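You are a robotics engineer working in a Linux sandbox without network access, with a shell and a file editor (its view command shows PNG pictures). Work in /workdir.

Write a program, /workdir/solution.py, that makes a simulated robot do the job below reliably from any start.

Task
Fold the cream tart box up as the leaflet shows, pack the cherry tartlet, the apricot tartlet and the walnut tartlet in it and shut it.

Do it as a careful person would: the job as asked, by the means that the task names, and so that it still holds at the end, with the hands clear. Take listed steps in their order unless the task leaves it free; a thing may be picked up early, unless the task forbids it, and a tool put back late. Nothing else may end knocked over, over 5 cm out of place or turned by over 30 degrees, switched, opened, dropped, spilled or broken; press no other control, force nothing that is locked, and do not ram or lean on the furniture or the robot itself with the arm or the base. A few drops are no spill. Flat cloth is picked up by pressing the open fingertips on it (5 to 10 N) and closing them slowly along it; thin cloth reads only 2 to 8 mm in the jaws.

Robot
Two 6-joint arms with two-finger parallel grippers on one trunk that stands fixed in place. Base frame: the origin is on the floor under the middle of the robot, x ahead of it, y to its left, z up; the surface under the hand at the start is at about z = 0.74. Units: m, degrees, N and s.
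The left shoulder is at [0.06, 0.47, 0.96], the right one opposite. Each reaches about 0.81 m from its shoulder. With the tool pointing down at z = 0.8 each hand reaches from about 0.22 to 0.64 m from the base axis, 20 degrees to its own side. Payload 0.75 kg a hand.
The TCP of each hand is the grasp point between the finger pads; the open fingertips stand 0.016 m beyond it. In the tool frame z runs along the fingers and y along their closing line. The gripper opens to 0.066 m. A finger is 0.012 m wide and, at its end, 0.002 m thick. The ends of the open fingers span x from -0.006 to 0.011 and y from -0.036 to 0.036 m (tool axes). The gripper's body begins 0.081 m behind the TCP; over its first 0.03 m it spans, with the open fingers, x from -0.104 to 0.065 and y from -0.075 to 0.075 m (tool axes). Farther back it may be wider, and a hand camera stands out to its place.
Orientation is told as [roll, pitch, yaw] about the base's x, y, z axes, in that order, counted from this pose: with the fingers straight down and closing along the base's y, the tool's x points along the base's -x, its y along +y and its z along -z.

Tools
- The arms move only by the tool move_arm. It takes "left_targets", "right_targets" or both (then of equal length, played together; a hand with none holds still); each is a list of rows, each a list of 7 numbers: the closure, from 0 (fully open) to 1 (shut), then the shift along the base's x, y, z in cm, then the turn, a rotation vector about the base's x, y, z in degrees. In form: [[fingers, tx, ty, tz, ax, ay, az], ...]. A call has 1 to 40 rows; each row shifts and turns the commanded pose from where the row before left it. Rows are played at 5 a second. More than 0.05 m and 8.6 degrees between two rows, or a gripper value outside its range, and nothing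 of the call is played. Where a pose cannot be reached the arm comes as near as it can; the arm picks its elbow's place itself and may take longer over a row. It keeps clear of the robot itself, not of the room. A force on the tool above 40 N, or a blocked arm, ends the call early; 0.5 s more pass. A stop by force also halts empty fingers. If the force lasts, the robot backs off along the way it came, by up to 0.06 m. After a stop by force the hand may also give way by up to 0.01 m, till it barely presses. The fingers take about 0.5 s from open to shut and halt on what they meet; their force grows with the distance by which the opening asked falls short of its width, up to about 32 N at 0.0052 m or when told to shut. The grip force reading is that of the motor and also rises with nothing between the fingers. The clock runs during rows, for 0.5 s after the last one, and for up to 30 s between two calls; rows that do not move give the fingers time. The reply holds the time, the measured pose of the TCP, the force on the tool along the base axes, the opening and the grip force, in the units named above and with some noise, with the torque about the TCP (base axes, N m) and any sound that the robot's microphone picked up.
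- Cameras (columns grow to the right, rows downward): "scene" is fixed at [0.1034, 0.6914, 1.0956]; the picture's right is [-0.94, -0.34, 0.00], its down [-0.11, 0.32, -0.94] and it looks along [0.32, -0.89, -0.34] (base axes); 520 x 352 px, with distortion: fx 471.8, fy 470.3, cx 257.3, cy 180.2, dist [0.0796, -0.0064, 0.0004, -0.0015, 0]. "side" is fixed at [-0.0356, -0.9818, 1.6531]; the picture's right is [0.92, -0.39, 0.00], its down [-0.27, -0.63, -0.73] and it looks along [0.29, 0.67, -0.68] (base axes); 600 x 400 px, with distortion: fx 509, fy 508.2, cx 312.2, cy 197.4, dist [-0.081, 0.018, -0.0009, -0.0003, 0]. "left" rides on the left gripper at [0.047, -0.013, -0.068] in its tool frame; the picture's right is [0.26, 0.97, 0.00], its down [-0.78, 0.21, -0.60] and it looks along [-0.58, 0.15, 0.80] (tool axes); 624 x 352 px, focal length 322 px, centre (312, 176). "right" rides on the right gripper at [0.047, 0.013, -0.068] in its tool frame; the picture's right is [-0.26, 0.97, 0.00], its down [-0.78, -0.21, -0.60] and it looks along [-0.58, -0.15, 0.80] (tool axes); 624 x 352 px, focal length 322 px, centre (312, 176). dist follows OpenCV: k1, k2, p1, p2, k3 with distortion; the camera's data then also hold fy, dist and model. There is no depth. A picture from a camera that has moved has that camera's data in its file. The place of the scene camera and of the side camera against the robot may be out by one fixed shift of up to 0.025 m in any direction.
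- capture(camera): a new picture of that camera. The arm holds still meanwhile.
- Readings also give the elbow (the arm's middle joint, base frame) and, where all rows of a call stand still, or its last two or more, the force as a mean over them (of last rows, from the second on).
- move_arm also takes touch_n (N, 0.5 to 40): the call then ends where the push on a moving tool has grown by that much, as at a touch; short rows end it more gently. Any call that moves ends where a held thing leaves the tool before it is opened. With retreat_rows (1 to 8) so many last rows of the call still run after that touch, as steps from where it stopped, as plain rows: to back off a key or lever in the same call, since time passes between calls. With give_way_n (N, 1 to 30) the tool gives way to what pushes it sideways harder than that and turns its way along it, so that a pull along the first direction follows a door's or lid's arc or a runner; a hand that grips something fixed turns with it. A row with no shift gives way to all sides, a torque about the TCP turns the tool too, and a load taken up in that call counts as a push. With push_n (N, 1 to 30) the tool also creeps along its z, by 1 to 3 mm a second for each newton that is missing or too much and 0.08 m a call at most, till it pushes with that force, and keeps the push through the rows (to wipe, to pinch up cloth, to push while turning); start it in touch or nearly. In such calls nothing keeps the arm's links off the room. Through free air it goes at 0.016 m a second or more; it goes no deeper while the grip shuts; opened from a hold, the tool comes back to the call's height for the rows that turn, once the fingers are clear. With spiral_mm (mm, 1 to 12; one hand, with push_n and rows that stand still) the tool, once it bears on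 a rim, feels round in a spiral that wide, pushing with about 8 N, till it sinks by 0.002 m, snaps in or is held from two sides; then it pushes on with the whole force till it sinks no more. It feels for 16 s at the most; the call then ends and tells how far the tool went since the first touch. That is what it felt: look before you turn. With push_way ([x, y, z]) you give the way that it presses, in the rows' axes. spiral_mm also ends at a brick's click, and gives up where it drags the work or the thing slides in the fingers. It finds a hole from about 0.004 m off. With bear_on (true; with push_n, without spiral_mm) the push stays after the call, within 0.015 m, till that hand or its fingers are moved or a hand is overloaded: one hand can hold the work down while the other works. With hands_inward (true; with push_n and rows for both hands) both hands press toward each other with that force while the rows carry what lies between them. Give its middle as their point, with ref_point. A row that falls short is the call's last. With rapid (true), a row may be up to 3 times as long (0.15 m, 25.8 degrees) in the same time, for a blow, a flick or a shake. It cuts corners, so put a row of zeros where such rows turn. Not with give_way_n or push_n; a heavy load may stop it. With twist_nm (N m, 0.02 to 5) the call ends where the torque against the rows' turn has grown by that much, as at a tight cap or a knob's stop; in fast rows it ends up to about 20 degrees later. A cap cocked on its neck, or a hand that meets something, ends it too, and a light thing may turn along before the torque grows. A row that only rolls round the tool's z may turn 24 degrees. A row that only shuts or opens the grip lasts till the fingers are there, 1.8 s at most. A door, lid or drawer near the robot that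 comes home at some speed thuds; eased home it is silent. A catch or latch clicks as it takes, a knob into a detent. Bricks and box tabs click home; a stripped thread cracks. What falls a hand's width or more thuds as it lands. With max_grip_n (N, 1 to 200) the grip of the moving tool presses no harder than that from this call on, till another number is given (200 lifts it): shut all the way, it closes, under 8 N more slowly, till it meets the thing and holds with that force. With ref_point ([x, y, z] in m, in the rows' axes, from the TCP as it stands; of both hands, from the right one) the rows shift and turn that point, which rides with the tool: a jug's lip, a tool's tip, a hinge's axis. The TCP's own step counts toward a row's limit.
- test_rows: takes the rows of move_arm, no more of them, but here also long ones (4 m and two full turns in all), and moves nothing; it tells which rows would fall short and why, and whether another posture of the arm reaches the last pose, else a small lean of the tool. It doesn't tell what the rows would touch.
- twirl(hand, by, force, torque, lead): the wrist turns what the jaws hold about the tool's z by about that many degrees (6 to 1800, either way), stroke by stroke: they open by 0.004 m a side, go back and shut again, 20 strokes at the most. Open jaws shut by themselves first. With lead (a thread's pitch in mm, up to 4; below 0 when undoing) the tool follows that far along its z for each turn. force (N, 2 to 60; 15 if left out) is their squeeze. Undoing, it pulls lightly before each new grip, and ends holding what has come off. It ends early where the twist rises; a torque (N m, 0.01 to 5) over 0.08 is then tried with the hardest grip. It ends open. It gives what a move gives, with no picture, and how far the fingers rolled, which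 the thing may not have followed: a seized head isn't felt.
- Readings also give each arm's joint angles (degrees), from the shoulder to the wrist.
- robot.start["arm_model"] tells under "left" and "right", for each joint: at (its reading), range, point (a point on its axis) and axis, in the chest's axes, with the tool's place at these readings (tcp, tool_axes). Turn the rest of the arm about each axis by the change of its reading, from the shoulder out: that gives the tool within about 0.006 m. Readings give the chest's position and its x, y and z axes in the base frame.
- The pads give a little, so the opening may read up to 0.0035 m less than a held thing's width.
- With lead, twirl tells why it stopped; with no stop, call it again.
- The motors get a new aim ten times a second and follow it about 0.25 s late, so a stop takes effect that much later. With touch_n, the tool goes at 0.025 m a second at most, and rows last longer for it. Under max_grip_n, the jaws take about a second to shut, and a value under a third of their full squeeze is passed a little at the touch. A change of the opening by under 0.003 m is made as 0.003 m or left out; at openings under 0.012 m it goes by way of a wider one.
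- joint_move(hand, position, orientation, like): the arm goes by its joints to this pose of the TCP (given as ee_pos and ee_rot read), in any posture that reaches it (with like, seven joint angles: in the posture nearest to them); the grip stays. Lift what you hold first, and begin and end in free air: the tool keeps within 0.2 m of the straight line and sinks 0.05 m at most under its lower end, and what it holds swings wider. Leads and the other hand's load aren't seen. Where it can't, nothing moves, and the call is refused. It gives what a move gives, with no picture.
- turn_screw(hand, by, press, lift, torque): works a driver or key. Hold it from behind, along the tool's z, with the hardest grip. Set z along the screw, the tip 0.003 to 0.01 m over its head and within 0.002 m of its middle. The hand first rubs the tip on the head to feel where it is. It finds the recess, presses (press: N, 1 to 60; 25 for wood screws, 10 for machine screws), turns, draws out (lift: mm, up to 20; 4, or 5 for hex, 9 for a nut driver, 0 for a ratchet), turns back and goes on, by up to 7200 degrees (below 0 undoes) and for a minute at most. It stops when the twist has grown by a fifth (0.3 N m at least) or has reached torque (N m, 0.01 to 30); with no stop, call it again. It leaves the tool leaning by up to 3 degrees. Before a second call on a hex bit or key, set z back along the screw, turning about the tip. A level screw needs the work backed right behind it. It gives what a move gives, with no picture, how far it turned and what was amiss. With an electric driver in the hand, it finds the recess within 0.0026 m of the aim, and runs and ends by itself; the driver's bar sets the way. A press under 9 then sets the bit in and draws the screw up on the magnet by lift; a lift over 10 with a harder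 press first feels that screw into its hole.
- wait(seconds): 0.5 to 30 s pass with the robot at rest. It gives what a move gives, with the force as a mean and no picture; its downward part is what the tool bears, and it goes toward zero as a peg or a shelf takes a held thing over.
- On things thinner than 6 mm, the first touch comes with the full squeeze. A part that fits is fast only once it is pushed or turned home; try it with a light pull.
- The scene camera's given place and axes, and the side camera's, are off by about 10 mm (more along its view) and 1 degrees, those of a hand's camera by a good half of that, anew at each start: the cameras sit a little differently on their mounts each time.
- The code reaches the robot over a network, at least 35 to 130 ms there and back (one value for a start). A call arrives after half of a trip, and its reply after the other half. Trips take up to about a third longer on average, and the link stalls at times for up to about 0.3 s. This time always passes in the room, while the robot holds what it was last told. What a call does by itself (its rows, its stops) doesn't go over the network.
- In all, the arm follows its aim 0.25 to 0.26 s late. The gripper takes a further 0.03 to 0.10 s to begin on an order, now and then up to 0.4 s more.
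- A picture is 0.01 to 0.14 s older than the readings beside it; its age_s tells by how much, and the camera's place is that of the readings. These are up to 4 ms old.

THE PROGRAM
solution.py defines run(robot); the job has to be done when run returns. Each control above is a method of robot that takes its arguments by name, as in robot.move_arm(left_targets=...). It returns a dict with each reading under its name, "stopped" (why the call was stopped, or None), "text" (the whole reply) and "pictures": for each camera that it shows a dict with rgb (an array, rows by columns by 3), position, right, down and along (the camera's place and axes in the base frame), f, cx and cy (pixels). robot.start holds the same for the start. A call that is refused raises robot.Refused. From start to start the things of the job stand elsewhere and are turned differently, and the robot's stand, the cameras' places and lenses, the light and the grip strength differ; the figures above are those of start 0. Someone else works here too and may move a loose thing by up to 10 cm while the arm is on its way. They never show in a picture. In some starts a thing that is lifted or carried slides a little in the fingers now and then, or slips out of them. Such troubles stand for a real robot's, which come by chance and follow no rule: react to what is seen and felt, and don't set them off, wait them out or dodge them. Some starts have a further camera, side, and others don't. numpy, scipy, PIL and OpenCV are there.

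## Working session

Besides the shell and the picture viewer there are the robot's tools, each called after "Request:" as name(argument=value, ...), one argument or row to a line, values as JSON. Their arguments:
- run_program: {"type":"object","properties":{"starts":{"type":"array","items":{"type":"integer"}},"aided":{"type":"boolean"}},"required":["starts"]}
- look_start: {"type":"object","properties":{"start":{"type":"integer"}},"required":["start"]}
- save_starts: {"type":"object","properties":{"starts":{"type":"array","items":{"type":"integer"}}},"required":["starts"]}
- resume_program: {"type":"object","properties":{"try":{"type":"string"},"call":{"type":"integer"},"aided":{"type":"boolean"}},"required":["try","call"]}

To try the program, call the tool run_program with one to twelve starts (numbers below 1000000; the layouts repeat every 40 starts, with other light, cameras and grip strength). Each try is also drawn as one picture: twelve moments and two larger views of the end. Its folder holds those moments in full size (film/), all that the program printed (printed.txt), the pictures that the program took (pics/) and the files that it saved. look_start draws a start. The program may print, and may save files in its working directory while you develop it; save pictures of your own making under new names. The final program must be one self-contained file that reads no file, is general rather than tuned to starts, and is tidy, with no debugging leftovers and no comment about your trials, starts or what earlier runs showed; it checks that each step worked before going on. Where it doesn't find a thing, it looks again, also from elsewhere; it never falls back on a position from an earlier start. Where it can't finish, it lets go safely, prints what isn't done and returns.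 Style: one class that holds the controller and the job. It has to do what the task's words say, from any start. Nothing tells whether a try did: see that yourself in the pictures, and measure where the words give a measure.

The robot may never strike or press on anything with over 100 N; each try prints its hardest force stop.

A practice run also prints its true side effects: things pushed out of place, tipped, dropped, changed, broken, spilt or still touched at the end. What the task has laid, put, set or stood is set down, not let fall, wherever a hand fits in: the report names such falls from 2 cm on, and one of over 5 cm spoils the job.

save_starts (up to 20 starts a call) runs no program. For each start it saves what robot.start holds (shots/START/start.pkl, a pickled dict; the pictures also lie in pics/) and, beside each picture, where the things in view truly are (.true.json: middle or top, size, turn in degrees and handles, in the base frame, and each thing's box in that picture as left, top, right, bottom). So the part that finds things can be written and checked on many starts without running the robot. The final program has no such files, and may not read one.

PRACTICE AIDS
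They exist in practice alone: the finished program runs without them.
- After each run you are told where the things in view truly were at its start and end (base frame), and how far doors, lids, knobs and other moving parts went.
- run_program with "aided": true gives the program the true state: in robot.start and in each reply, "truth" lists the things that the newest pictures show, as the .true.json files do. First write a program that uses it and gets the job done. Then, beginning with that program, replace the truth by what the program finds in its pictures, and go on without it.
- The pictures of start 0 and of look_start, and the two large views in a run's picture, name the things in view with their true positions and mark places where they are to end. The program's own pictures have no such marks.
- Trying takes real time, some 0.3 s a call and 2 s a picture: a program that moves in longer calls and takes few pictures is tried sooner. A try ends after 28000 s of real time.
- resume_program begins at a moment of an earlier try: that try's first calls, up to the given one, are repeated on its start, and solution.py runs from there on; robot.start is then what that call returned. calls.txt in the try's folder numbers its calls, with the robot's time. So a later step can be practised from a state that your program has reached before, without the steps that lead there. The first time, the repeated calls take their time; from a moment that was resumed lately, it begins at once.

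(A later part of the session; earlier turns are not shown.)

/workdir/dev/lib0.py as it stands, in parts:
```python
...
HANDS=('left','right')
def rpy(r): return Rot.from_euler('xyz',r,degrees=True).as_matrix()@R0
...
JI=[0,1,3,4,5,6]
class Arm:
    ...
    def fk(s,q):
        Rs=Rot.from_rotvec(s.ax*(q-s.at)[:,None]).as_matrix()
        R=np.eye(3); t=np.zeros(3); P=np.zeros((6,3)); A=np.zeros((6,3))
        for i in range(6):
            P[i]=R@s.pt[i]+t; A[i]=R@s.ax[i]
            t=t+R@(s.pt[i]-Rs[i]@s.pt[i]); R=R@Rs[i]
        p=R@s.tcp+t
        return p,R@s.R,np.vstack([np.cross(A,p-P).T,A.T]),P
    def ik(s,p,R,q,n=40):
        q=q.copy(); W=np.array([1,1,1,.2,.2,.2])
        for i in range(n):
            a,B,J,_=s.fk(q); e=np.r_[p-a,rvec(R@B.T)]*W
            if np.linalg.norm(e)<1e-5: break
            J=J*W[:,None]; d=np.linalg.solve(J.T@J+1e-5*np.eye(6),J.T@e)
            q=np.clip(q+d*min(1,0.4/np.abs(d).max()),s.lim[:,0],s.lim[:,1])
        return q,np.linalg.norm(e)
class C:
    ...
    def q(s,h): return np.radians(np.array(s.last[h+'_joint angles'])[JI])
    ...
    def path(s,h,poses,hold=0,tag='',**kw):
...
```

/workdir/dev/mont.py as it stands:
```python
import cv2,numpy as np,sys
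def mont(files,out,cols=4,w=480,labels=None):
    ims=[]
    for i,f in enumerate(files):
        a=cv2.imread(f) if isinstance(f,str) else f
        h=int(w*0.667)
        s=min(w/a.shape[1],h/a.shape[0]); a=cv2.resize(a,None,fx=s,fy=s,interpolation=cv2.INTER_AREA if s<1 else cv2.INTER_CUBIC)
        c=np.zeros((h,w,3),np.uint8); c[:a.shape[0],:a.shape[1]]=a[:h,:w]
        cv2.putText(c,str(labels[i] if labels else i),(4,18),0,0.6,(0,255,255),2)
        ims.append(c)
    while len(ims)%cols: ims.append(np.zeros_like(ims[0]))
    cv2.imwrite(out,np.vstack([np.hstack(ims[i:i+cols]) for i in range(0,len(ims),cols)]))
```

```bash
cd /workdir && cat > dev/an1.py <<'E'
import sys;sys.path.insert(0,'/workdir/dev')
from lib0 import *
for st in (8,19):
  log=pickle.load(open(f'runs/004_start{st}/log.pkl','rb'))
  S=log[0]['L']; arm={h:Arm(S['arm_model'][h]) for h in HANDS}
  prev=None
  for e in log[1:]:
    if e['name']!='move_arm': continue
    h='left' if 'left_targets' in e['kw'] else 'right'
    L=e['L']; q=np.radians(np.array(L[h+'_joint angles'])[JI])
    p,R,J,_=arm[h].fk(q)
    qc,_=arm[h].ik(e['p'][h],e['R'][h],q)
    tau=J.T@np.r_[L[h+'_contact_force'],L[h+'_ft_torque']]
    if prev is not None and prev[0]==h and (st==8 or h=='left'):
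        print(h[0],'fk',(1000*(p-L[h+'_ee_pos'])).round(1),'sgn',np.sign(qc-prev[1]).astype(int),'q-qc',np.degrees(q-qc).round(2),'tau',tau.round(2))
    prev=(h,qc)
E
python3 dev/an1.py; python3 -c "
import sys;sys.path.insert(0,'dev')
from mont import *
import glob
f=sorted(glob.glob('runs/004_start8/pics/0*_right.png'))[1:7]
mont(f,'v/a.png',3,624,[x[-13:] for x in f])"
```

```text
r fk [-0.4  0.  -0.1] sgn [-1 -1  1  1 -1 -1] q-qc [-0.03 -0.78  0.38  0.49 -0.53  0.62] tau [-0.13 -1.14 -0.9   0.25 -0.05  0.06]
r fk [ 0.1  0.3 -0.3] sgn [ 1 -1  1 -1 -1  1] q-qc [ 0.59  0.03 -0.21 -2.51  1.17  2.32] tau [-0.34  0.85  1.9  -0.32  0.96 -0.08]
r fk [-0.4  0.1  0.2] sgn [-1  1 -1  1  1  1] q-qc [ 0.68  1.15 -2.67 -1.42  2.25  0.71] tau [ 0.64  1.53  2.3  -0.08  2.15 -0.04]
r fk [-0.1 -0.2 -0.3] sgn [-1 -1  1 -1 -1 -1] q-qc [-0.86  0.54 -1.17  1.16  1.36 -0.2 ] tau [-0.18  0.01 -1.63 -0.08 -0.95  0.03]
r fk [-0.1 -0.   0.3] sgn [-1 -1  1  1 -1  1] q-qc [-0.34 -0.19 -0.43  0.75  1.29 -0.7 ] tau [-0.32  0.06 -1.63 -0.02 -1.04 -0.08]
r fk [ 0.3 -0.  -0. ] sgn [ 1  1 -1 -1 -1  1] q-qc [-1.2  -0.81  0.66  1.78  0.92 -2.01] tau [ 0.1   0.54  1.58 -0.02  0.86 -0.02]
r fk [ 0.6 -0.6 -0.1] sgn [ 1  1 -1 -1  1  1] q-qc [ 0.09  1.01 -1.57 -1.41  2.03 -0.35] tau [-0.26  1.38  2.47 -0.01  2.2  -0.1 ]
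r fk [-0.2  0.2 -0.3] sgn [-1 -1  1  1 -1 -1] q-qc [-0.07  0.23  0.44  0.7  -0.13  0.24] tau [ 0.18  0.46 -0.12  0.15 -0.31  0.05]
r fk [ 0.5 -0.   0.1] sgn [ 1  1 -1 -1 -1  1] q-qc [ 0.3  -0.26  0.43 -1.7   0.3   1.48] tau [-0.16  0.78  2.34 -0.12  1.41 -0.05]
r fk [ 0.2  0.3 -0.1] sgn [ 1 -1  1 -1  1 -1] q-qc [-0.22 -0.13 -0.07  0.18  0.22  0.47] tau [ 0.14  0.16 -1.39  0.07 -1.07  0.08]
r fk [0.  0.1 0. ] sgn [-1  1 -1  1  1 -1] q-qc [-0.11 -0.91  0.67  0.84  0.66 -0.26] tau [0.08 0.77 2.14 0.03 0.94 0.08]
r fk [-0.1 -0.1 -0.3] sgn [ 1  1 -1 -1 -1  1] q-qc [ 0.04  0.01  0.67 -1.61  1.25  0.93] tau [-1.14  0.26  1.95  0.03  1.45 -0.01]
r fk [-0.1  0.4 -0.3] sgn [-1 -1  1  1  1 -1] q-qc [-0.49  0.06 -0.38  1.2   1.98  0.14] tau [0.31 0.41 1.82 0.03 0.97 0.06]
r fk [ 0.2 -0.1 -0.2] sgn [-1 -1  1 -1 -1  1] q-qc [-0.56 -0.87 -0.33  0.99  0.46 -1.41] tau [ 0.19 -0.35 -1.31  0.12 -0.7  -0.07]
l fk [-0.5 -0.2  0.2] sgn [-1  1 -1  1  1 -1] q-qc [-0.07 -0.31  0.8   0.62 -0.22  0.21] tau [0.28 0.82 2.12 0.05 1.45 0.07]
l fk [ 0.2 -0.1  0.1] sgn [ 1 -1  1  1 -1  1] q-qc [ 0.31  1.12 -0.72 -2.12  0.63  1.97] tau [-0.78  0.23 -1.4  -0.08 -0.98 -0.05]
l fk [0.4 0.4 0. ] sgn [-1  1 -1 -1  1  1] q-qc [ 0.66 -0.08  0.08 -1.73  0.57  1.44] tau [ 0.55  0.3   1.71 -0.06  1.12 -0.07]
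l fk [-0.1  0.1 -0.3] sgn [-1  1 -1  1  1 -1] q-qc [ 0.41 -0.37  0.63 -1.   -0.39  1.46] tau [ 1.03  0.2   1.64 -0.07  1.19  0.02]
l fk [-0.6 -0.  -0.5] sgn [ 1  1 -1 -1  1  1] q-qc [ 0.42  0.23 -0.01 -1.4   0.9   0.3 ] tau [ 0.24  0.78  2.32  0.19  1.79 -0.05]
l fk [-0.3  0.4 -0.6] sgn [-1 -1  1  1 -1 -1] q-qc [ 0.52  2.14 -1.37 -1.68  1.26  1.18] tau [-0.45 -0.21 -2.15 -0.03 -1.78  0.04]
l fk [ 0.2 -0.  -0.2] sgn [-1 -1  1 -1 -1 -1] q-qc [ 0.16  1.   -0.75  0.58  0.54  0.11] tau [-0.19  0.13 -1.57 -0.   -1.02  0.06]
l fk [-0.2  0.  -0.7] sgn [-1  1 -1  1  1  1] q-qc [ 0.93  0.26 -0.46 -2.25  0.27  1.96] tau [ 0.13  0.01  0.65 -0.13  0.53 -0.06]
l fk [-0.   0.1 -0.1] sgn [ 1  1 -1 -1  1  1] q-qc [ 0.64  1.76 -3.33 -0.96  2.52  0.72] tau [ 0.07  1.16  2.43 -0.05  2.16  0.02]
l fk [ 0.  -0.3  0.2] sgn [-1 -1  1  1  1 -1] q-qc [ 0.84 -0.05  0.51 -1.09 -1.34  1.62] tau [-0.5   0.3  -1.2   0.27 -0.82  0.04]
l fk [-0.6 -0.2 -0.1] sgn [ 1  1 -1 -1  1 -1] q-qc [-0.18 -0.81  1.42  0.28 -0.56  0.56] tau [ 0.11  0.63  2.13 -0.25  1.11  0.13]
l fk [ 0.3 -0.2  0.4] sgn [ 1  1 -1 -1  1  1] q-qc [ 0.35 -0.48  1.01 -1.26 -0.11  0.71] tau [-0.01  0.08  1.84 -0.09  1.41 -0.06]
l fk [-0.4 -0.3  0.3] sgn [-1 -1  1 -1 -1 -1] q-qc [ 0.62  0.61  0.36 -1.02 -0.09  1.37] tau [-0.13 -0.25 -1.74  0.03 -1.02  0.06]
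l fk [-0.1 -0.5  0.2] sgn [-1 -1  1  1  1 -1] q-qc [-0.26  1.02 -0.41  1.47  0.78 -1.09] tau [-0.31  0.32 -1.54  0.03 -1.24  0.1 ]
l fk [0.4 0.1 0.2] sgn [ 1  1 -1  1  1  1] q-qc [-0.08 -1.03  2.33 -0.07 -1.27 -0.15] tau [ 0.04  1.03  2.41 -0.29  1.48 -0.05]
l fk [0.5 0.1 0.3] sgn [-1 -1  1 -1 -1 -1] q-qc [-0.37  0.94 -0.33  1.22  0.52 -0.55] tau [-0.39  0.07 -1.91 -0.03 -1.29  0.08]
l fk [ 0.2 -0.2  0.2] sgn [ 1  1 -1  1  1  1] q-qc [ 0.26  0.56 -0.41 -1.4   0.71  0.46] tau [ 0.26  0.47  1.63 -0.1   1.29 -0.07]
l fk [-0.1 -0.1  0.2] sgn [-1 -1  1 -1 -1 -1] q-qc [-0.1   1.27 -0.53  0.74  0.72 -0.29] tau [ 0.08  0.3  -1.47  0.14 -1.15  0.08]
```

View /workdir/v/a.png

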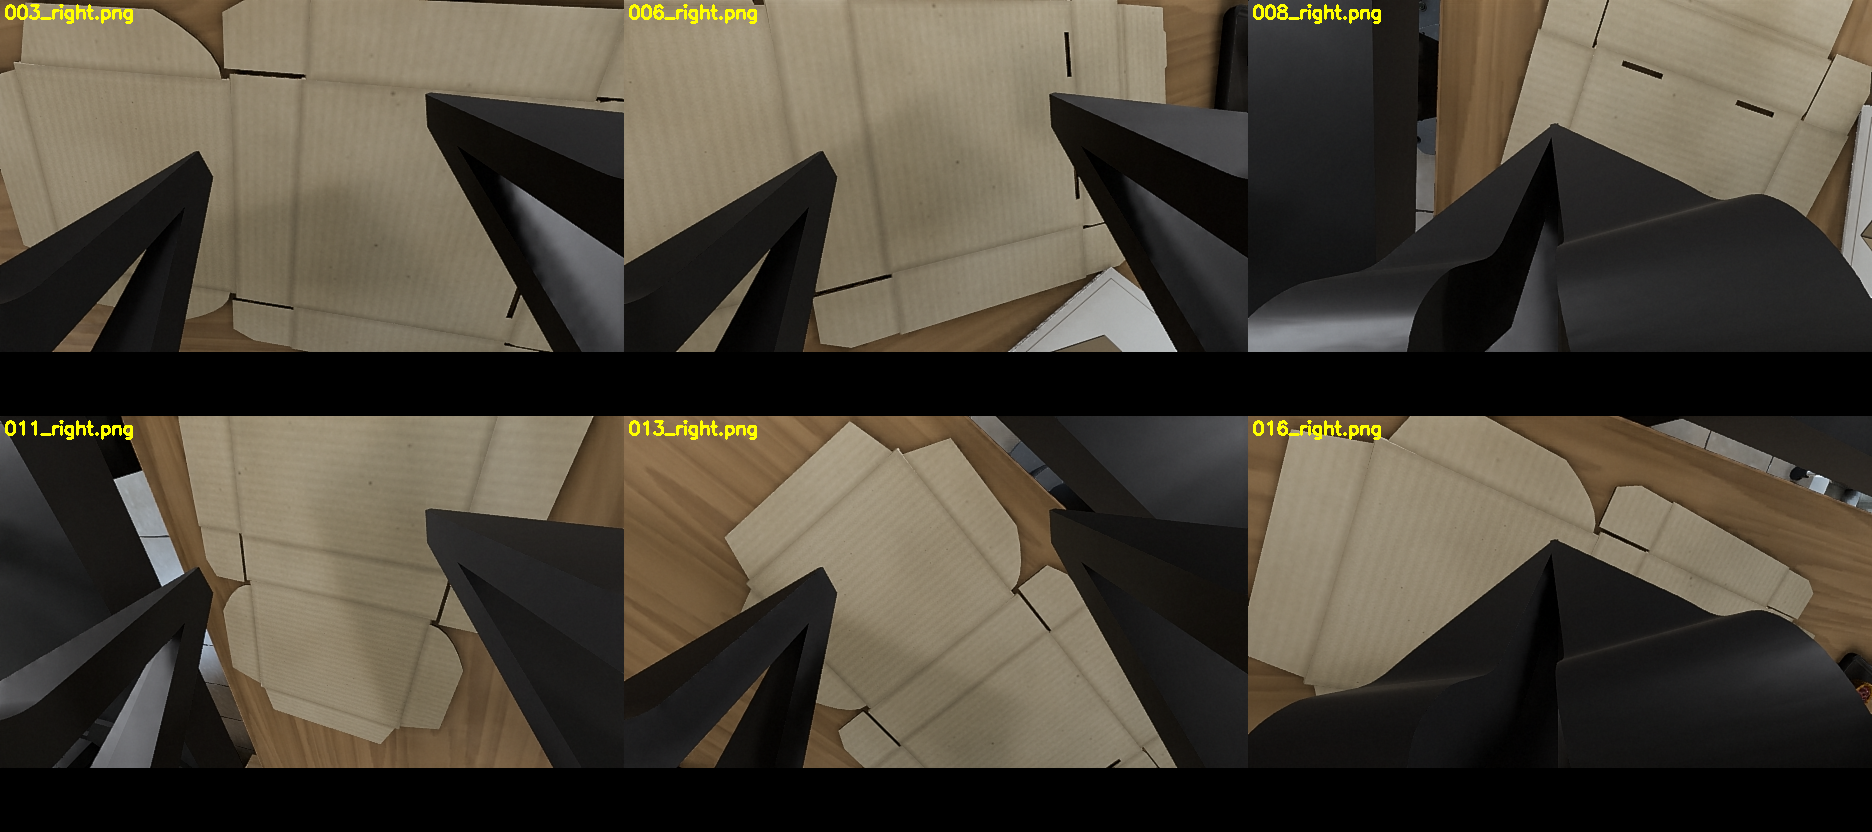

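```bash
cd /workdir && python3 - <<'E'
import cv2,numpy as np
P='runs/004_start8/pics/'
def z(f,x,y,w=100,h=75,k=4): return cv2.resize(cv2.imread(f)[y:y+h,x:x+w],None,fx=k,fy=k,interpolation=cv2.INTER_NEAREST)
def gam(a): return (255*(a/255.)**0.6).astype(np.uint8)
r1=[z(P+'003_right.png',150,135),z(P+'003_right.png',400,80),z(P+'008_right.png',260,100),z(P+'013_right.png',370,130)]
r2=[z(P+'013_right.png',210,280,h=72),z(P+'016_right.png',330,60,h=72),z(P+'006_right.png',470,0,h=72),z(P+'011_right.png',380,140,h=72)]
cv2.imwrite('v/a.png',gam(np.vstack([np.hstack(r1),np.hstack(r2)])))
E
```

```text
(no output)
```

View /workdir/v/a.png

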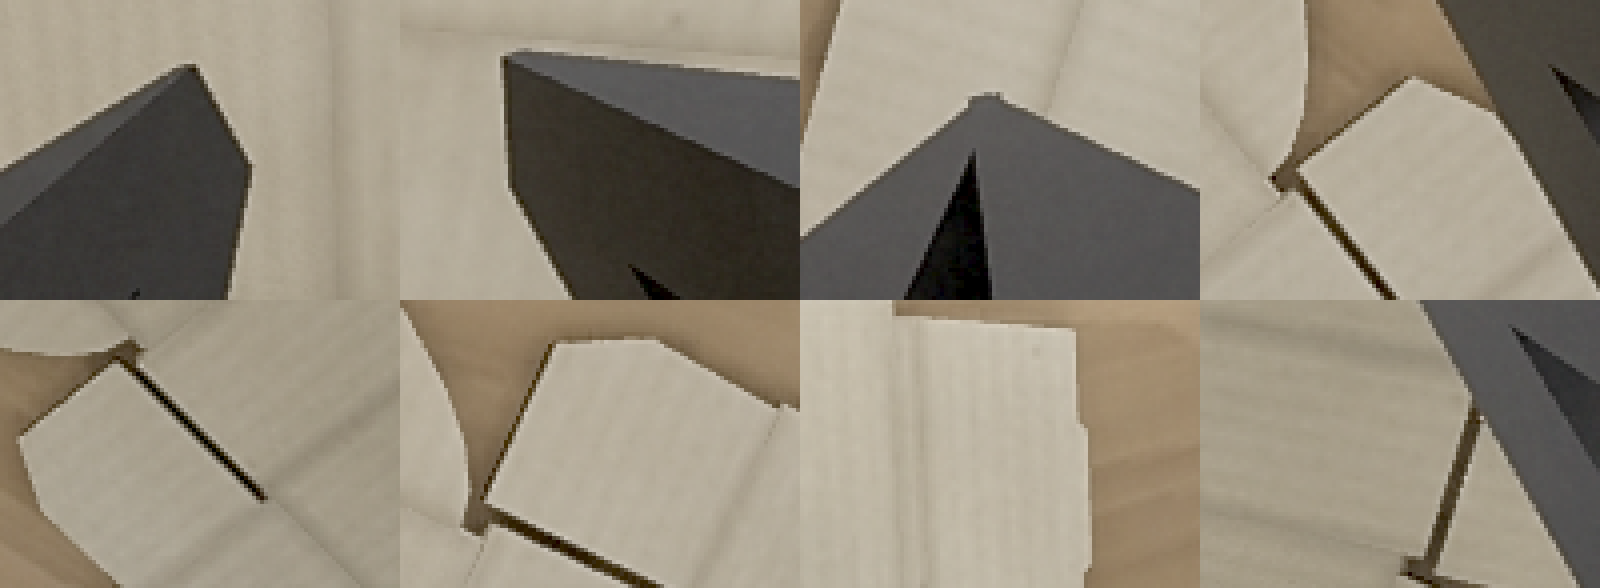

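```bash
cd /workdir && cat > dev/an2.py <<'E'
import sys;sys.path.insert(0,'/workdir/dev')
from lib0 import *
out=[]
for h in HANDS:
  ims=[]
  for s in range(40):
    d=pickle.load(open(f'shots/{s}/start.pkl','rb')); c=d['pictures'][h]
    R=rpy(d[h+'_ee_rot']); p=np.array(d[h+'_ee_pos'])
    if s in(0,1,2,8): print(h,s,1000*R.T@(c['position']-p),R.T@c['right'],R.T@c['along'],c['f'],c['cx'],c['cy'],c['rgb'].shape,[k for k in c if k in('dist','fy')])
    ims.append(c['rgb'].max(2)<60)
  out.append((np.mean(ims,0)*255).astype(np.uint8))
cv2.imwrite('v/a.png',np.hstack(out))
print(sorted(set(pickle.load(open(f'shots/{s}/start.pkl','rb'))['pictures']['left']['f'] for s in range(40))))
E
python3 dev/an2.py
```

```text
left 0 [ 48.2529 -15.1359 -67.8761] [ 0.2568  0.9664 -0.0009] [-0.5753  0.1536  0.8034] 322.3 312.0 176.0 (352, 624, 3) []
left 1 [ 48.5486 -15.1491 -68.336 ] [ 0.2568  0.9665 -0.0005] [-0.5769  0.1537  0.8023] 322.3 312.0 176.0 (352, 624, 3) []
left 2 [ 48.2733 -15.0307 -68.1946] [ 0.2577  0.9662 -0.0003] [-0.5753  0.1536  0.8035] 322.3 312.0 176.0 (352, 624, 3) []
left 8 [ 48.3657 -15.1508 -68.1564] [0.2545 0.967  0.0015] [-0.5788  0.1511  0.8013] 322.3 312.0 176.0 (352, 624, 3) []
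right 0 [ 47.2356  12.153  -67.3548] [-0.256   0.9666 -0.0004] [-0.575  -0.152   0.8038] 322.3 312.0 176.0 (352, 624, 3) []
right 1 [ 47.5818  12.264  -67.4193] [-0.2566  0.9665 -0.0003] [-0.5768 -0.153   0.8025] 322.3 312.0 176.0 (352, 624, 3) []
right 2 [ 47.353   12.2649 -67.5464] [-0.2551  0.9669  0.0005] [-0.5766 -0.1526  0.8026] 322.3 312.0 176.0 (352, 624, 3) []
right 8 [ 47.4558  12.3033 -68.0166] [-0.2571  0.9664 -0.0001] [-0.5789 -0.1538  0.8008] 322.3 312.0 176.0 (352, 624, 3) []
[322.3]
```

View /workdir/v/a.png

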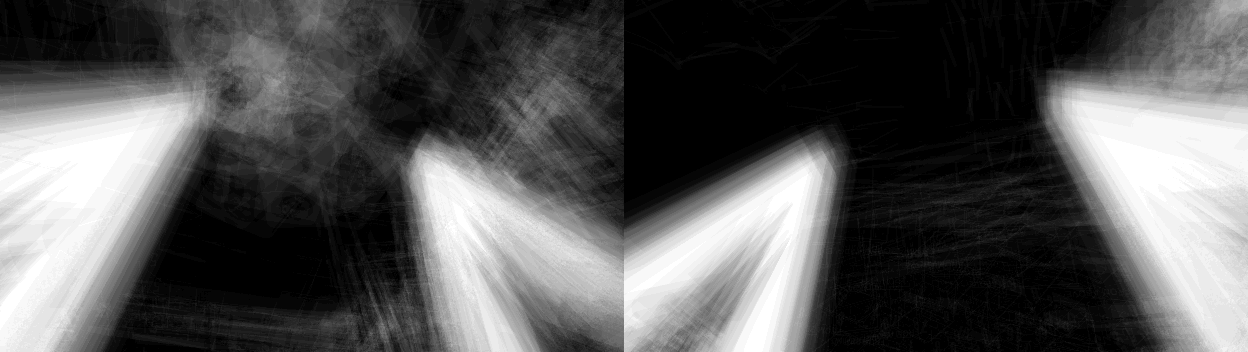

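```bash
cd /workdir && cat > dev/fing.py <<'E'
import sys;sys.path.insert(0,'/workdir/dev')
from lib0 import *
from scipy.optimize import least_squares
F=322.3;CX,CY=312,176
def nominal(h):
    sg=1 if h=='right' else -1
    r=np.array([-0.2565*sg,0.9665,0]); a=np.array([-0.5765,-0.153*sg,0.8025]); r/=np.linalg.norm(r); a-=r*(a@r); a/=np.linalg.norm(a)
    return np.array([0.0478,0.0135*sg,-0.068]),np.array([r,np.cross(a,r),a]).T
def proj(P,c,R):
    d=(P-c)@R; return np.stack([CX+F*d[...,0]/d[...,2],CY+F*d[...,1]/d[...,2]],-1)
def back(px,c,R,y):
    d=R@np.array([(px[0]-CX)/F,(px[1]-CY)/F,1]); return c+d*(y-c[1])/d[1]
def segs(m,gap=0.066):
    # m: xa,za,xb,zb, far slope x,y, near offset y, near slope x,y
    xa,za,xb,zb,fx,fy,ny,nx,nyy=m; out=[]
    for sg in(-1,1):
        y=sg*gap/2
        A=np.array([xa,y,za]);B=np.array([xb,y,zb]);A2=A+[0,sg*ny,0]
        out+=[(A,B,sg),(B,B+0.035*np.array([fx,sg*fy,-1]),sg),(A2+0.03*np.array([nx,sg*nyy,-1]),A2,sg)]
    return out
def samples(m,gap=0.066):
    P=[];T=[];S=[]
    for k,(a,b,sg) in enumerate(segs(m,gap)):
        n=8 if k%3==0 else 16
        for t in np.linspace(0.15,0.85,n) if k%3==0 else np.linspace(0.05,0.95,n): P.append(a+t*(b-a));T.append((b-a)/np.linalg.norm(b-a));S.append(sg)
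    return np.array(P),np.array(T),np.array(S)
def geom(m,c,R):
    P,T,S=samples(m); p=proj(P,c,R); t=proj(P+1e-4*T,c,R)-p; t/=np.linalg.norm(t,axis=1)[:,None]
    return p,np.stack([t[:,1],-t[:,0]],1)*-S[:,None]
def samp(img,p): return cv2.remap(img,p[...,0].astype(np.float32),p[...,1].astype(np.float32),cv2.INTER_LINEAR,borderMode=cv2.BORDER_REPLICATE)
def search(img,p,n,rng):
    o=np.arange(-rng-1.5,rng+1.6,0.5); v=samp(img,p[:,None]+o[None,:,None]*n[:,None])
    d=v[:,4:]-v[:,:-4]; o=o[2:-2]; k=np.argmax(d[:,1:-1],1)+1; i=np.arange(len(p))
    a,b,c=d[i,k-1],d[i,k],d[i,k+1]
    return o[k]+0.5*np.clip(0.5*(a-c)/np.minimum(a-2*b+c,-1e-6),-1,1),b
if __name__=='__main__':
    c,R=nominal('right')
    for px,y in(((198.5,151),-.033),((212.5,176.5),-.033),((426.5,94),.033),((427.5,126.5),.033),((185,330),-.033),((545,330),.033)): print(1000*back(px,c,R,y))
    m=np.array([0.0035,0.016,-0.006,0.016,-0.3,0,0.001,0.3,0.3])
    data=[]
    for h in HANDS:
        for s in range(40):
            d=pickle.load(open(f'shots/{s}/start.pkl','rb')); g=np.sqrt(d['pictures'][h]['rgb'].astype(np.float32).mean(2)); data.append([h,s,g,np.zeros(6)])
    def cam(h,x): c,R=nominal(h); return c+x[:3],Rot.from_rotvec(x[3:]).as_matrix()@R
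    # first model from one picture
    L={0:[(198.5,151),(212.5,176.5)],1:[(212.5,176.5),(185,330)],2:[(198.5,151),(20,257)],3:[(426.5,94),(427.5,126.5)],4:[(427.5,126.5),(545,330)],5:[(430,92.5),(620,112)]}
    def r0(x):
        m=np.r_[x[0],0.016,x[1],0.016,x[2],0,x[3:6]]; c,R=cam('right',np.r_[x[6:9],0,0,0]); r=[]
        for k,(a,b,sg) in enumerate(segs(m)):
            pa,pb=proj(a,c,R),proj(b,c,R); t=(pb-pa)/np.linalg.norm(pb-pa)
            r+=[(np.array(q)-pa)@[t[1],-t[0]] for q in L[k]]
        return np.r_[r,x[6:9]*100]
    x=least_squares(r0,[0.005,-0.006,-0.3,0.001,0.3,0.3,0,0,0],x_scale=[1e-3,1e-3,.1,1e-3,.1,.1,1e-3,1e-3,1e-3]); print(x.x,x.fun.round(1)); x=x.x
    m=np.r_[x[0],0.016,x[1],0.016,x[2],0,x[3:6]]
    for D in data:
        h,s,g,_=D; gb=cv2.GaussianBlur(g,(0,0),1.5); best=(-1e9,)
        c0,R=nominal(h); P,_,_=samples(m); p,n=geom(m,c0,R)
        G=np.stack(np.meshgrid(*[np.arange(-8,8.1,1)*1e-3]*3),-1).reshape(-1,3)
        pp=proj(P[None]-G[:,None],c0,R); sc=np.clip(samp(gb,pp+3*n)-samp(gb,pp-3*n),-1,2.5).mean(1)
        D[3]=np.r_[G[np.argmax(sc)],0,0,0]; D.append(sc.max())
    W=np.array([1/3e-3]*3+[1/0.008]*3)*0.7
    for it,rng in enumerate((6,3,2,2)):
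        obs=[]
        for D in data:
            p,n=geom(m,*cam(D[0],D[3])); o,st=search(D[2],p,n,rng); w=np.clip((st-0.7)/1.5,0,1); q=p+o[:,None]*n
            f=lambda x,m=m,q=q,w=w,h=D[0]:(lambda pn:((q-pn[0])*pn[1]).sum(1)*w)(geom(m,*cam(h,x)))
            r=least_squares(lambda x:np.r_[f(x),x*W],D[3],x_scale=1e-3,loss='soft_l1',f_scale=0.5,max_nfev=8); D[3]=r.x
            J=np.array([(f(r.x+1e-6*e)-f(r.x))/1e-6 for e in np.eye(6)]).T
            Jm=np.array([(f(r.x,m+1e-6*e)-f(r.x))/1e-6 for e in np.eye(9)]).T
            obs.append((f(r.x),J,Jm,r.x))
        H=np.zeros((9,9));b=np.zeros(9)
        for r,J,Jm,x in obs:
            w=1/(1+(r/0.5)**2); A=J.T@(J*w[:,None])+np.diag(W**2); Bm=J.T@(Jm*w[:,None]); gx=J.T@(w*r)+W**2*x
            H+=Jm.T@(Jm*w[:,None])-Bm.T@np.linalg.solve(A,Bm); b+=Jm.T@(w*r)-Bm.T@np.linalg.solve(A,gx)
        H+=np.diag([1e4,1e5,1e4,1e5,1,1,1e4,1,1]); m=m-np.linalg.solve(H,b); print(m, np.median([np.median(np.abs(o[0])) for o in obs]))
    for h in HANDS:
        X=np.array([D[3] for D in data if D[0]==h]); X=X*[1e3,1e3,1e3,57.3,57.3,57.3]; print(h,X.mean(0),X.std(0),np.abs(X).max(0))
    print(np.round([D[4] for D in data],1))
E
time python3 dev/fing.py
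```

```text
[  6.3021 -33.      14.6781]
[ -3.5234 -33.      14.5228]
[10.0163 33.      8.668 ]
[ 0.1843 33.      9.5069]
[-14.4324 -33.     -29.9345]
[ -1.5724  33.     -45.4397]
[ 0.0058 -0.003  -0.1328  0.0062  0.144   0.6445 -0.     -0.0022  0.0034] [-3.  -3.1 -4.2  7.4 -0.  -0.  -4.7 -5.2 -3.5  7.8 -0.  -0.  -0.  -0.2  0.3]
[ 0.0089  0.0157 -0.0005  0.0157 -0.3548  0.0998  0.0035  0.2102  0.4065] 0.38548838513291417
[ 0.0104  0.0159 -0.0001  0.016  -0.3814  0.1111  0.0017  0.2237  0.3828] 0.0004484364536081287
[ 0.0112  0.0159 -0.0001  0.0161 -0.377   0.1079 -0.0006  0.2462  0.34  ] 0.04374467489480112
[ 0.0108  0.016  -0.0002  0.0162 -0.3775  0.108  -0.0006  0.2559  0.3093] 0.11238201357671501
left [ 0.8513  2.3024 -0.5203  0.4649 -0.1091  0.5002] [4.6792 3.9986 4.3277 0.8566 0.6944 0.8238] [ 9.7405  9.4802 10.5798  2.937   2.5552  2.786 ]
right [-0.1108 -2.1376  0.5783 -0.3227 -0.0369 -0.3896] [4.2685 3.0185 5.4946 0.6817 0.5525 0.6617] [ 9.7155  7.3006 10.9045  2.0218  1.755   1.9594]
[1.8 0.9 1.9 1.9 1.3 2.1 2.  2.2 2.3 1.7 2.1 1.7 1.9 2.  1.7 1.8 2.4 1.7 2.2 2.3 1.8 2.4 1.8 2.5 1.8 1.7 2.1 2.1 2.1 2.  2.2 1.7 2.3 1.9 2.3 1.7 2.1 1.7 2.4 0.9 2.1 1.9 2.2 2.3 2.  2.5 2.4 2.1 2.1
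 2.  1.8 2.  2.3 2.2 2.4 2.5 2.  2.4 2.4 1.6 1.9 2.3 1.6 1.7 2.3 1.3 2.2 2.4 2.2 2.1 2.2 2.2 2.2 2.1 2.3 2.2 2.5 1.8 2.  2.3]
real	0m15.895s
user	0m15.502s
sys	0m0.359s
```

```bash
cd /workdir && cat >> dev/fing.py <<'E'
    ims=[]
    for D in [data[k] for k in (2,5,8,42,45,48)]:
        im=cv2.imread(f'shots/{D[1]}/pics/000_{D[0]}.png'); im=cv2.resize((255*(im/255.)**0.6).astype(np.uint8),None,fx=3,fy=3)
        p,n=geom(m,*cam(D[0],D[3]))
        for a in p: cv2.circle(im,tuple(int(v) for v in (a+0.5)*3),2,(0,0,255),-1)
        ims.append(im[180:660,450:1410])
    cv2.imwrite('v/a.png',np.vstack([np.hstack([ims[i],ims[i+3]]) for i in range(3)]))
E
python3 dev/fing.py >/dev/null
```

```text
(no output)
```

View /workdir/v/a.png

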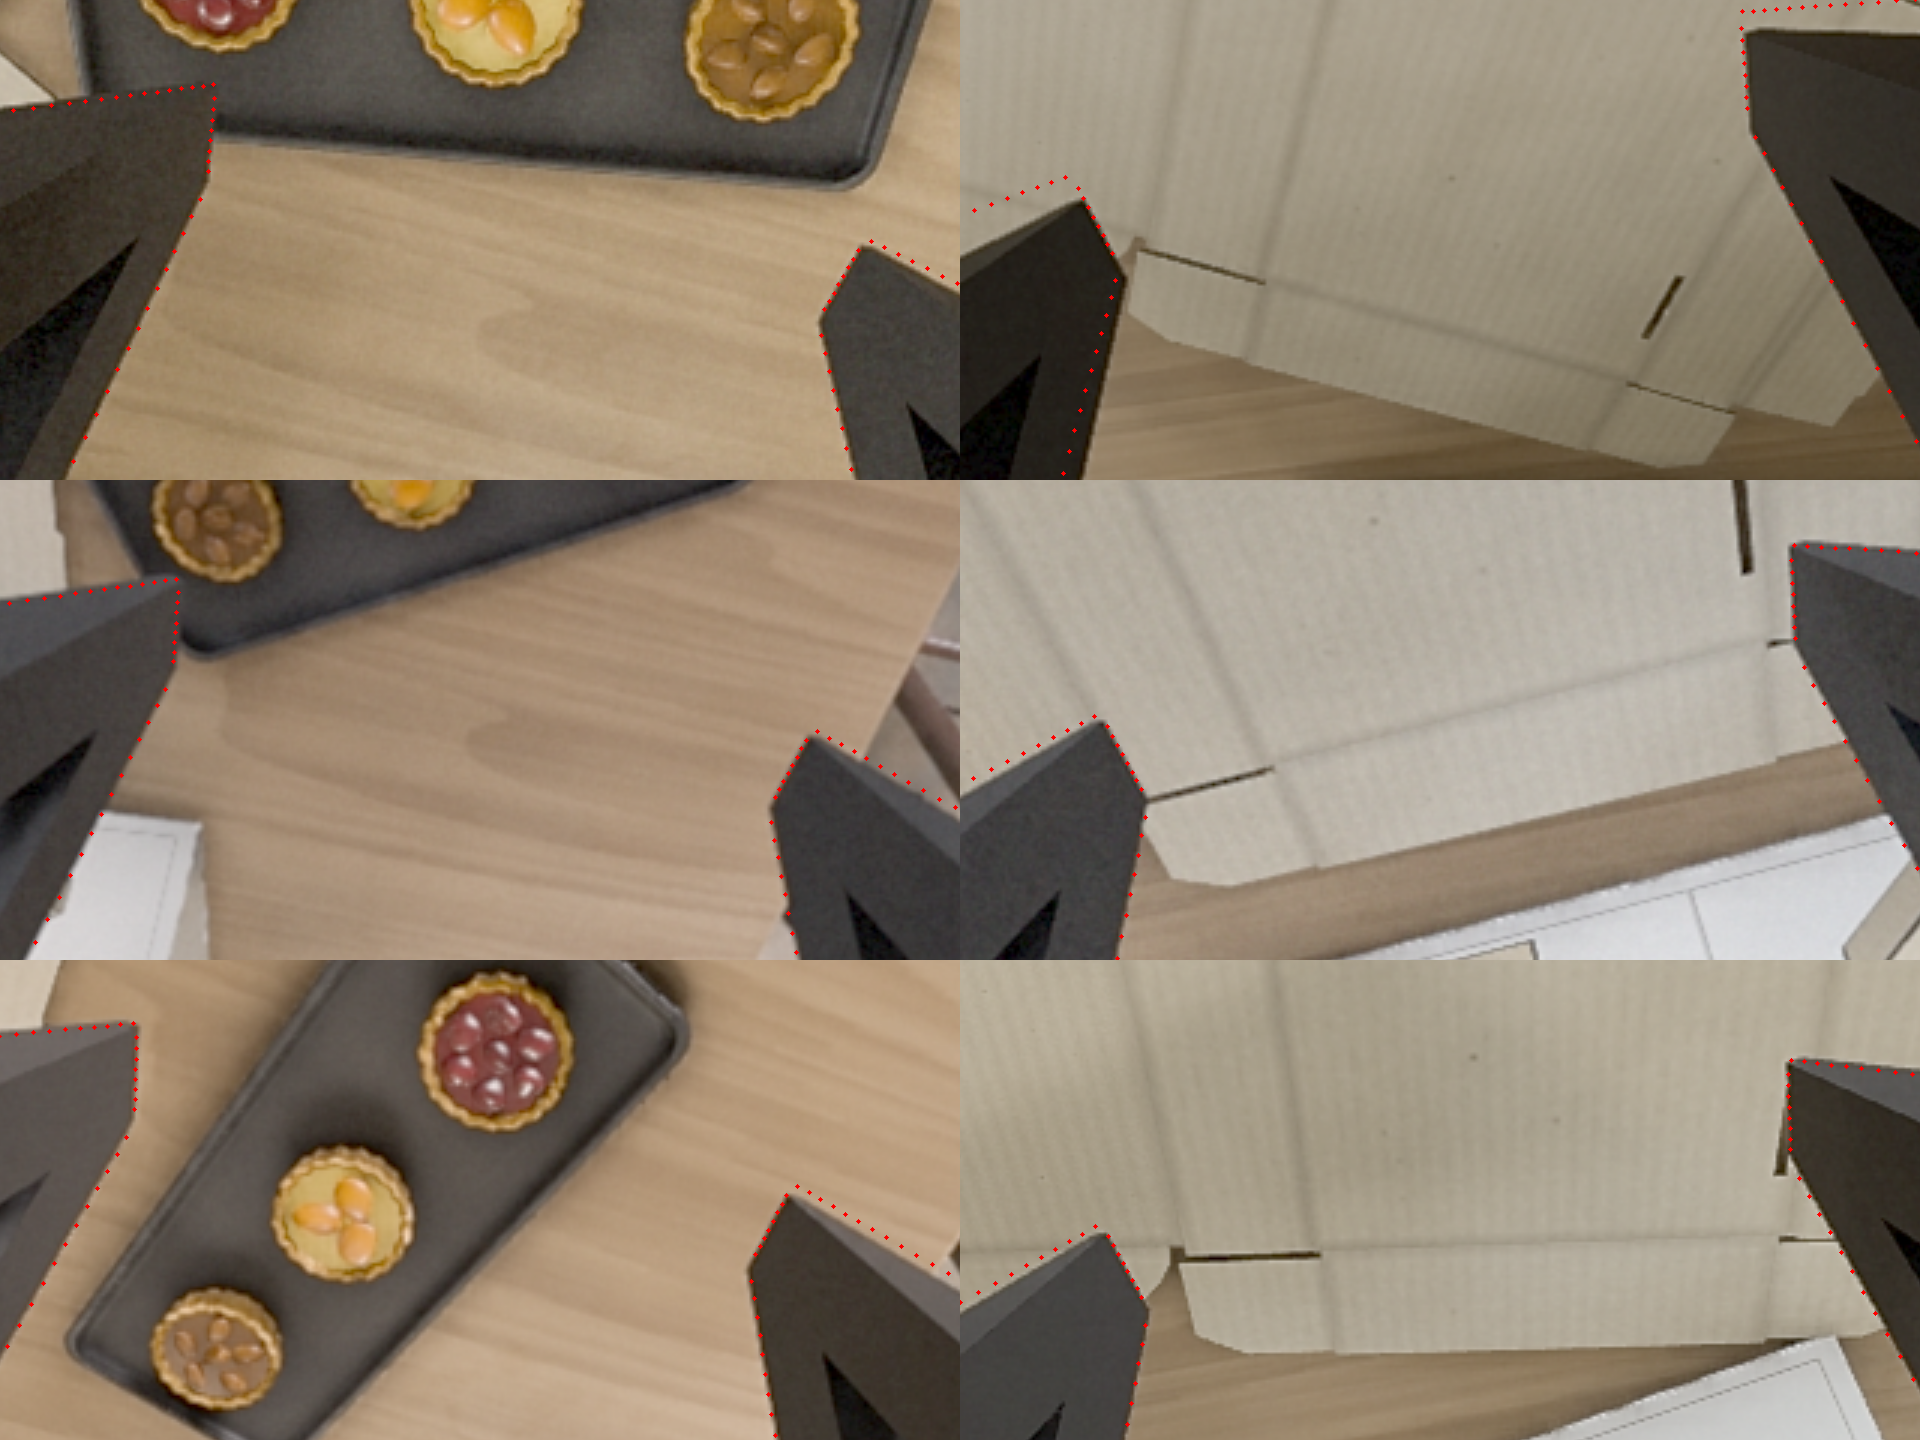

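```bash
cd /workdir && cat > dev/fing2.py <<'E'
from fing import *
m=np.array([0.0095,0.016,-0.0002,0.0162,-0.3775,0.108,0.0005,0.2559,0.3093])
def cam(h,x): c,R=nominal(h); return c+x[:3],Rot.from_rotvec(x[3:]).as_matrix()@R
def lines(g,h):
    gb=cv2.GaussianBlur(g,(0,0),1.5); c0,R=nominal(h); P,_,_=samples(m); p,n=geom(m,c0,R)
    G=np.stack(np.meshgrid(*[np.arange(-12,12.1,1)*1e-3]*3),-1).reshape(-1,3)
    pp=proj(P[None]-G[:,None],c0,R); sc=np.clip(samp(gb,pp+5*n)-samp(gb,pp-5*n),-1,2.5).mean(1)
    x=np.r_[G[np.argmax(sc)],0,0,0]; p,n=geom(m,*cam(h,x)); o,st=search(g,p,n,10); q=p+o[:,None]*n
    out=[];i=0
    for k in range(6):
        N=8 if k%3==0 else 16; Q=q[i:i+N]; S=st[i:i+N]; i+=N; best=None
        for a in range(N):
            for b in range(a+3,N):
                t=Q[b]-Q[a]; t/=np.linalg.norm(t); ok=(np.abs((Q-Q[a])@[t[1],-t[0]])<0.5)&(S>0.7)
                if best is None or ok.sum()>best.sum(): best=ok
        if best.sum()<0.6*N: return None
        out.append(Q[best])
    return out
data=[]
for h in HANDS:
    for s in range(40):
        d=pickle.load(open(f'shots/{s}/start.pkl','rb')); g=np.sqrt(d['pictures'][h]['rgb'].astype(np.float32).mean(2)); L=lines(g,h)
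        if L: data.append((h,s,L))
print(len(data),sum(d[0]=='left' for d in data))
pickle.dump(data,open('dev/flines.pkl','wb'))
E
cat > dev/fing3.py <<'E'
from fing import *
data=pickle.load(open('dev/flines.pkl','rb'))
def cam(h,x): c,R=nominal(h); return c+x[:3],Rot.from_rotvec(x[3:]).as_matrix()@R
def corner(a,b):
    A=[];r=[]
    for Q in(a,b):
        mu=Q.mean(0); n=np.linalg.svd(Q-mu)[2][1]; A.append(n); r.append(n@mu)
    return np.linalg.solve(A,r)
for h in HANDS:
  out=[]
  for hh,s,L in data:
    if hh!=h: continue
    c,R=nominal(h); row=[]
    for k in(2,1):
        a,b=corner(L[0],L[k]),corner(L[3],L[3+k])
        da=R@[(a[0]-CX)/F,(a[1]-CY)/F,1]; db=R@[(b[0]-CX)/F,(b[1]-CY)/F,1]
        A=np.stack([-da,db],1); t=np.linalg.lstsq(A,[0,0.066,0],rcond=None)[0]
        row+=list(1000*(c+(t[0]*da+t[1]*db)/2))+list(1000*(A@t-[0,0.066,0])[[0,2]])
    out.append(row)
  out=np.array(out); print(h,'A,res,B,res\n',out.mean(0).round(2),'\n',out.std(0).round(2),'A-B',(out[:,:3]-out[:,5:8]).mean(0),(out[:,:3]-out[:,5:8]).std(0))
def line(Q):
    mu=Q.mean(0); t=np.linalg.svd(Q-mu)[2][0]; s=(Q-mu)@t; return mu+np.array([s.min(),s.max()])[:,None]*t
E2=[[line(Q) for Q in L] for _,_,L in data]
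def res(z):
    m=z[:9]; r=[]
    S=segs(m)
    for i,(h,s,L) in enumerate(data):
        x=z[9+6*i:15+6*i]; c,R=cam(h,x)
        for k,(a,b,sg) in enumerate(S):
            pa,pb=proj(a,c,R),proj(b,c,R); t=(pb-pa)/np.linalg.norm(pb-pa); r+=list((E2[i][k]-pa)@[t[1],-t[0]]/0.3)
        r+=list(x*np.array([1/3e-3]*3+[1/0.007]*3))
    return np.array(r)
N=len(data); sp=np.zeros((18*N,9+6*N)); sp[:,:9]=1
for i in range(N): sp[18*i:18*i+18,9+6*i:15+6*i]=1
z=np.r_[[0.0095,0.016,-0.0002,0.0162,-0.3775,0.108,0.0005,0.2559,0.3093],np.zeros(6*N)]
for it in range(8):
    r=res(z); J=np.zeros((len(r),len(z)))
    for j in range(9): e=np.zeros(len(z)); e[j]=1e-6; J[:,j]=(res(z+e)-r)/1e-6
    for j in range(6):
        e=np.zeros(len(z)); e[9+j::6]=1e-6; d=(res(z+e)-r)/1e-6
        for i in range(N): J[18*i:18*i+18,9+6*i+j]=d[18*i:18*i+18]
    w=1/(1+(r/(4 if it>2 else 50))**2); z=z-np.linalg.solve(J.T@(J*w[:,None])+1e-3*np.eye(len(z)),J.T@(w*r))
print(z[:9]); r=res(z).reshape(N,18)
for h in HANDS:
    I=[d[0]==h for d in data]; X=z[9:].reshape(N,6)[I]*[1e3,1e3,1e3,57.3,57.3,57.3]; print(h,X.mean(0),X.std(0)); print((0.3*np.median(r[I,:12],0)).round(2),(0.3*r[I,:12].std(0)).round(2))
E
cd /workdir && PYTHONPATH=dev python3 dev/fing2.py && PYTHONPATH=dev python3 dev/fing3.py
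```

```text
Traceback (most recent call last):
  File "/workdir/dev/fing2.py", line 1, in <module>
    from fing import *
  File "/workdir/dev/fing.py", line 2, in <module>
    from lib0 import *
  File "/workdir/dev/lib0.py", line 1, in <module>
    import numpy as np, cv2, time, pickle
ModuleNotFoundError: No module named 'cv2'
```

```bash
cd /workdir && python3 dev/fing2.py && python3 dev/fing3.py
```

```text
58 20
left A,res,B,res
 [ 8.54 -2.64 16.67 -0.4  -0.18 -1.92 -2.61 16.77 -0.24 -0.14] 
 [4.27 3.69 4.87 0.35 0.17 4.43 3.71 4.92 0.64 0.41] A-B [10.4635 -0.0348 -0.0979] [0.439  0.1186 0.1662]
right A,res,B,res
 [10.53  0.98 15.38  0.33  0.15  0.21  0.9  15.53  0.32  0.17] 
 [4.17 2.72 6.29 0.32 0.14 4.27 2.74 6.24 0.89 0.46] A-B [10.3116  0.0845 -0.1474] [0.4727 0.2293 0.4154]
[ 0.0091  0.016  -0.0004  0.0161 -0.363   0.1005  0.003   0.2057  0.4218]
left [ 1.3208  2.3547 -0.7298 -0.0814  0.1068 -0.1499] [4.4626 3.4766 4.8603 0.29   0.3062 0.3902]
[-0.02 -0.05  0.    0.02 -0.02  0.06 -0.02  0.02  0.02  0.   -0.03  0.12] [0.12 0.18 0.13 0.15 0.11 0.13 0.1  0.11 1.14 0.87 0.21 0.12]
right [-0.4257 -1.074   0.6279 -0.1106 -0.0627  0.0396] [4.2855 2.5211 6.2166 0.3155 0.3041 0.2975]
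[ 0.08 -0.05 -0.04 -0.01 -0.05  0.01  0.06 -0.02 -0.06  0.   -0.03 -0.  ] [0.1  0.12 0.17 0.13 0.13 0.11 0.66 0.64 0.8  0.74 0.11 0.11]
```

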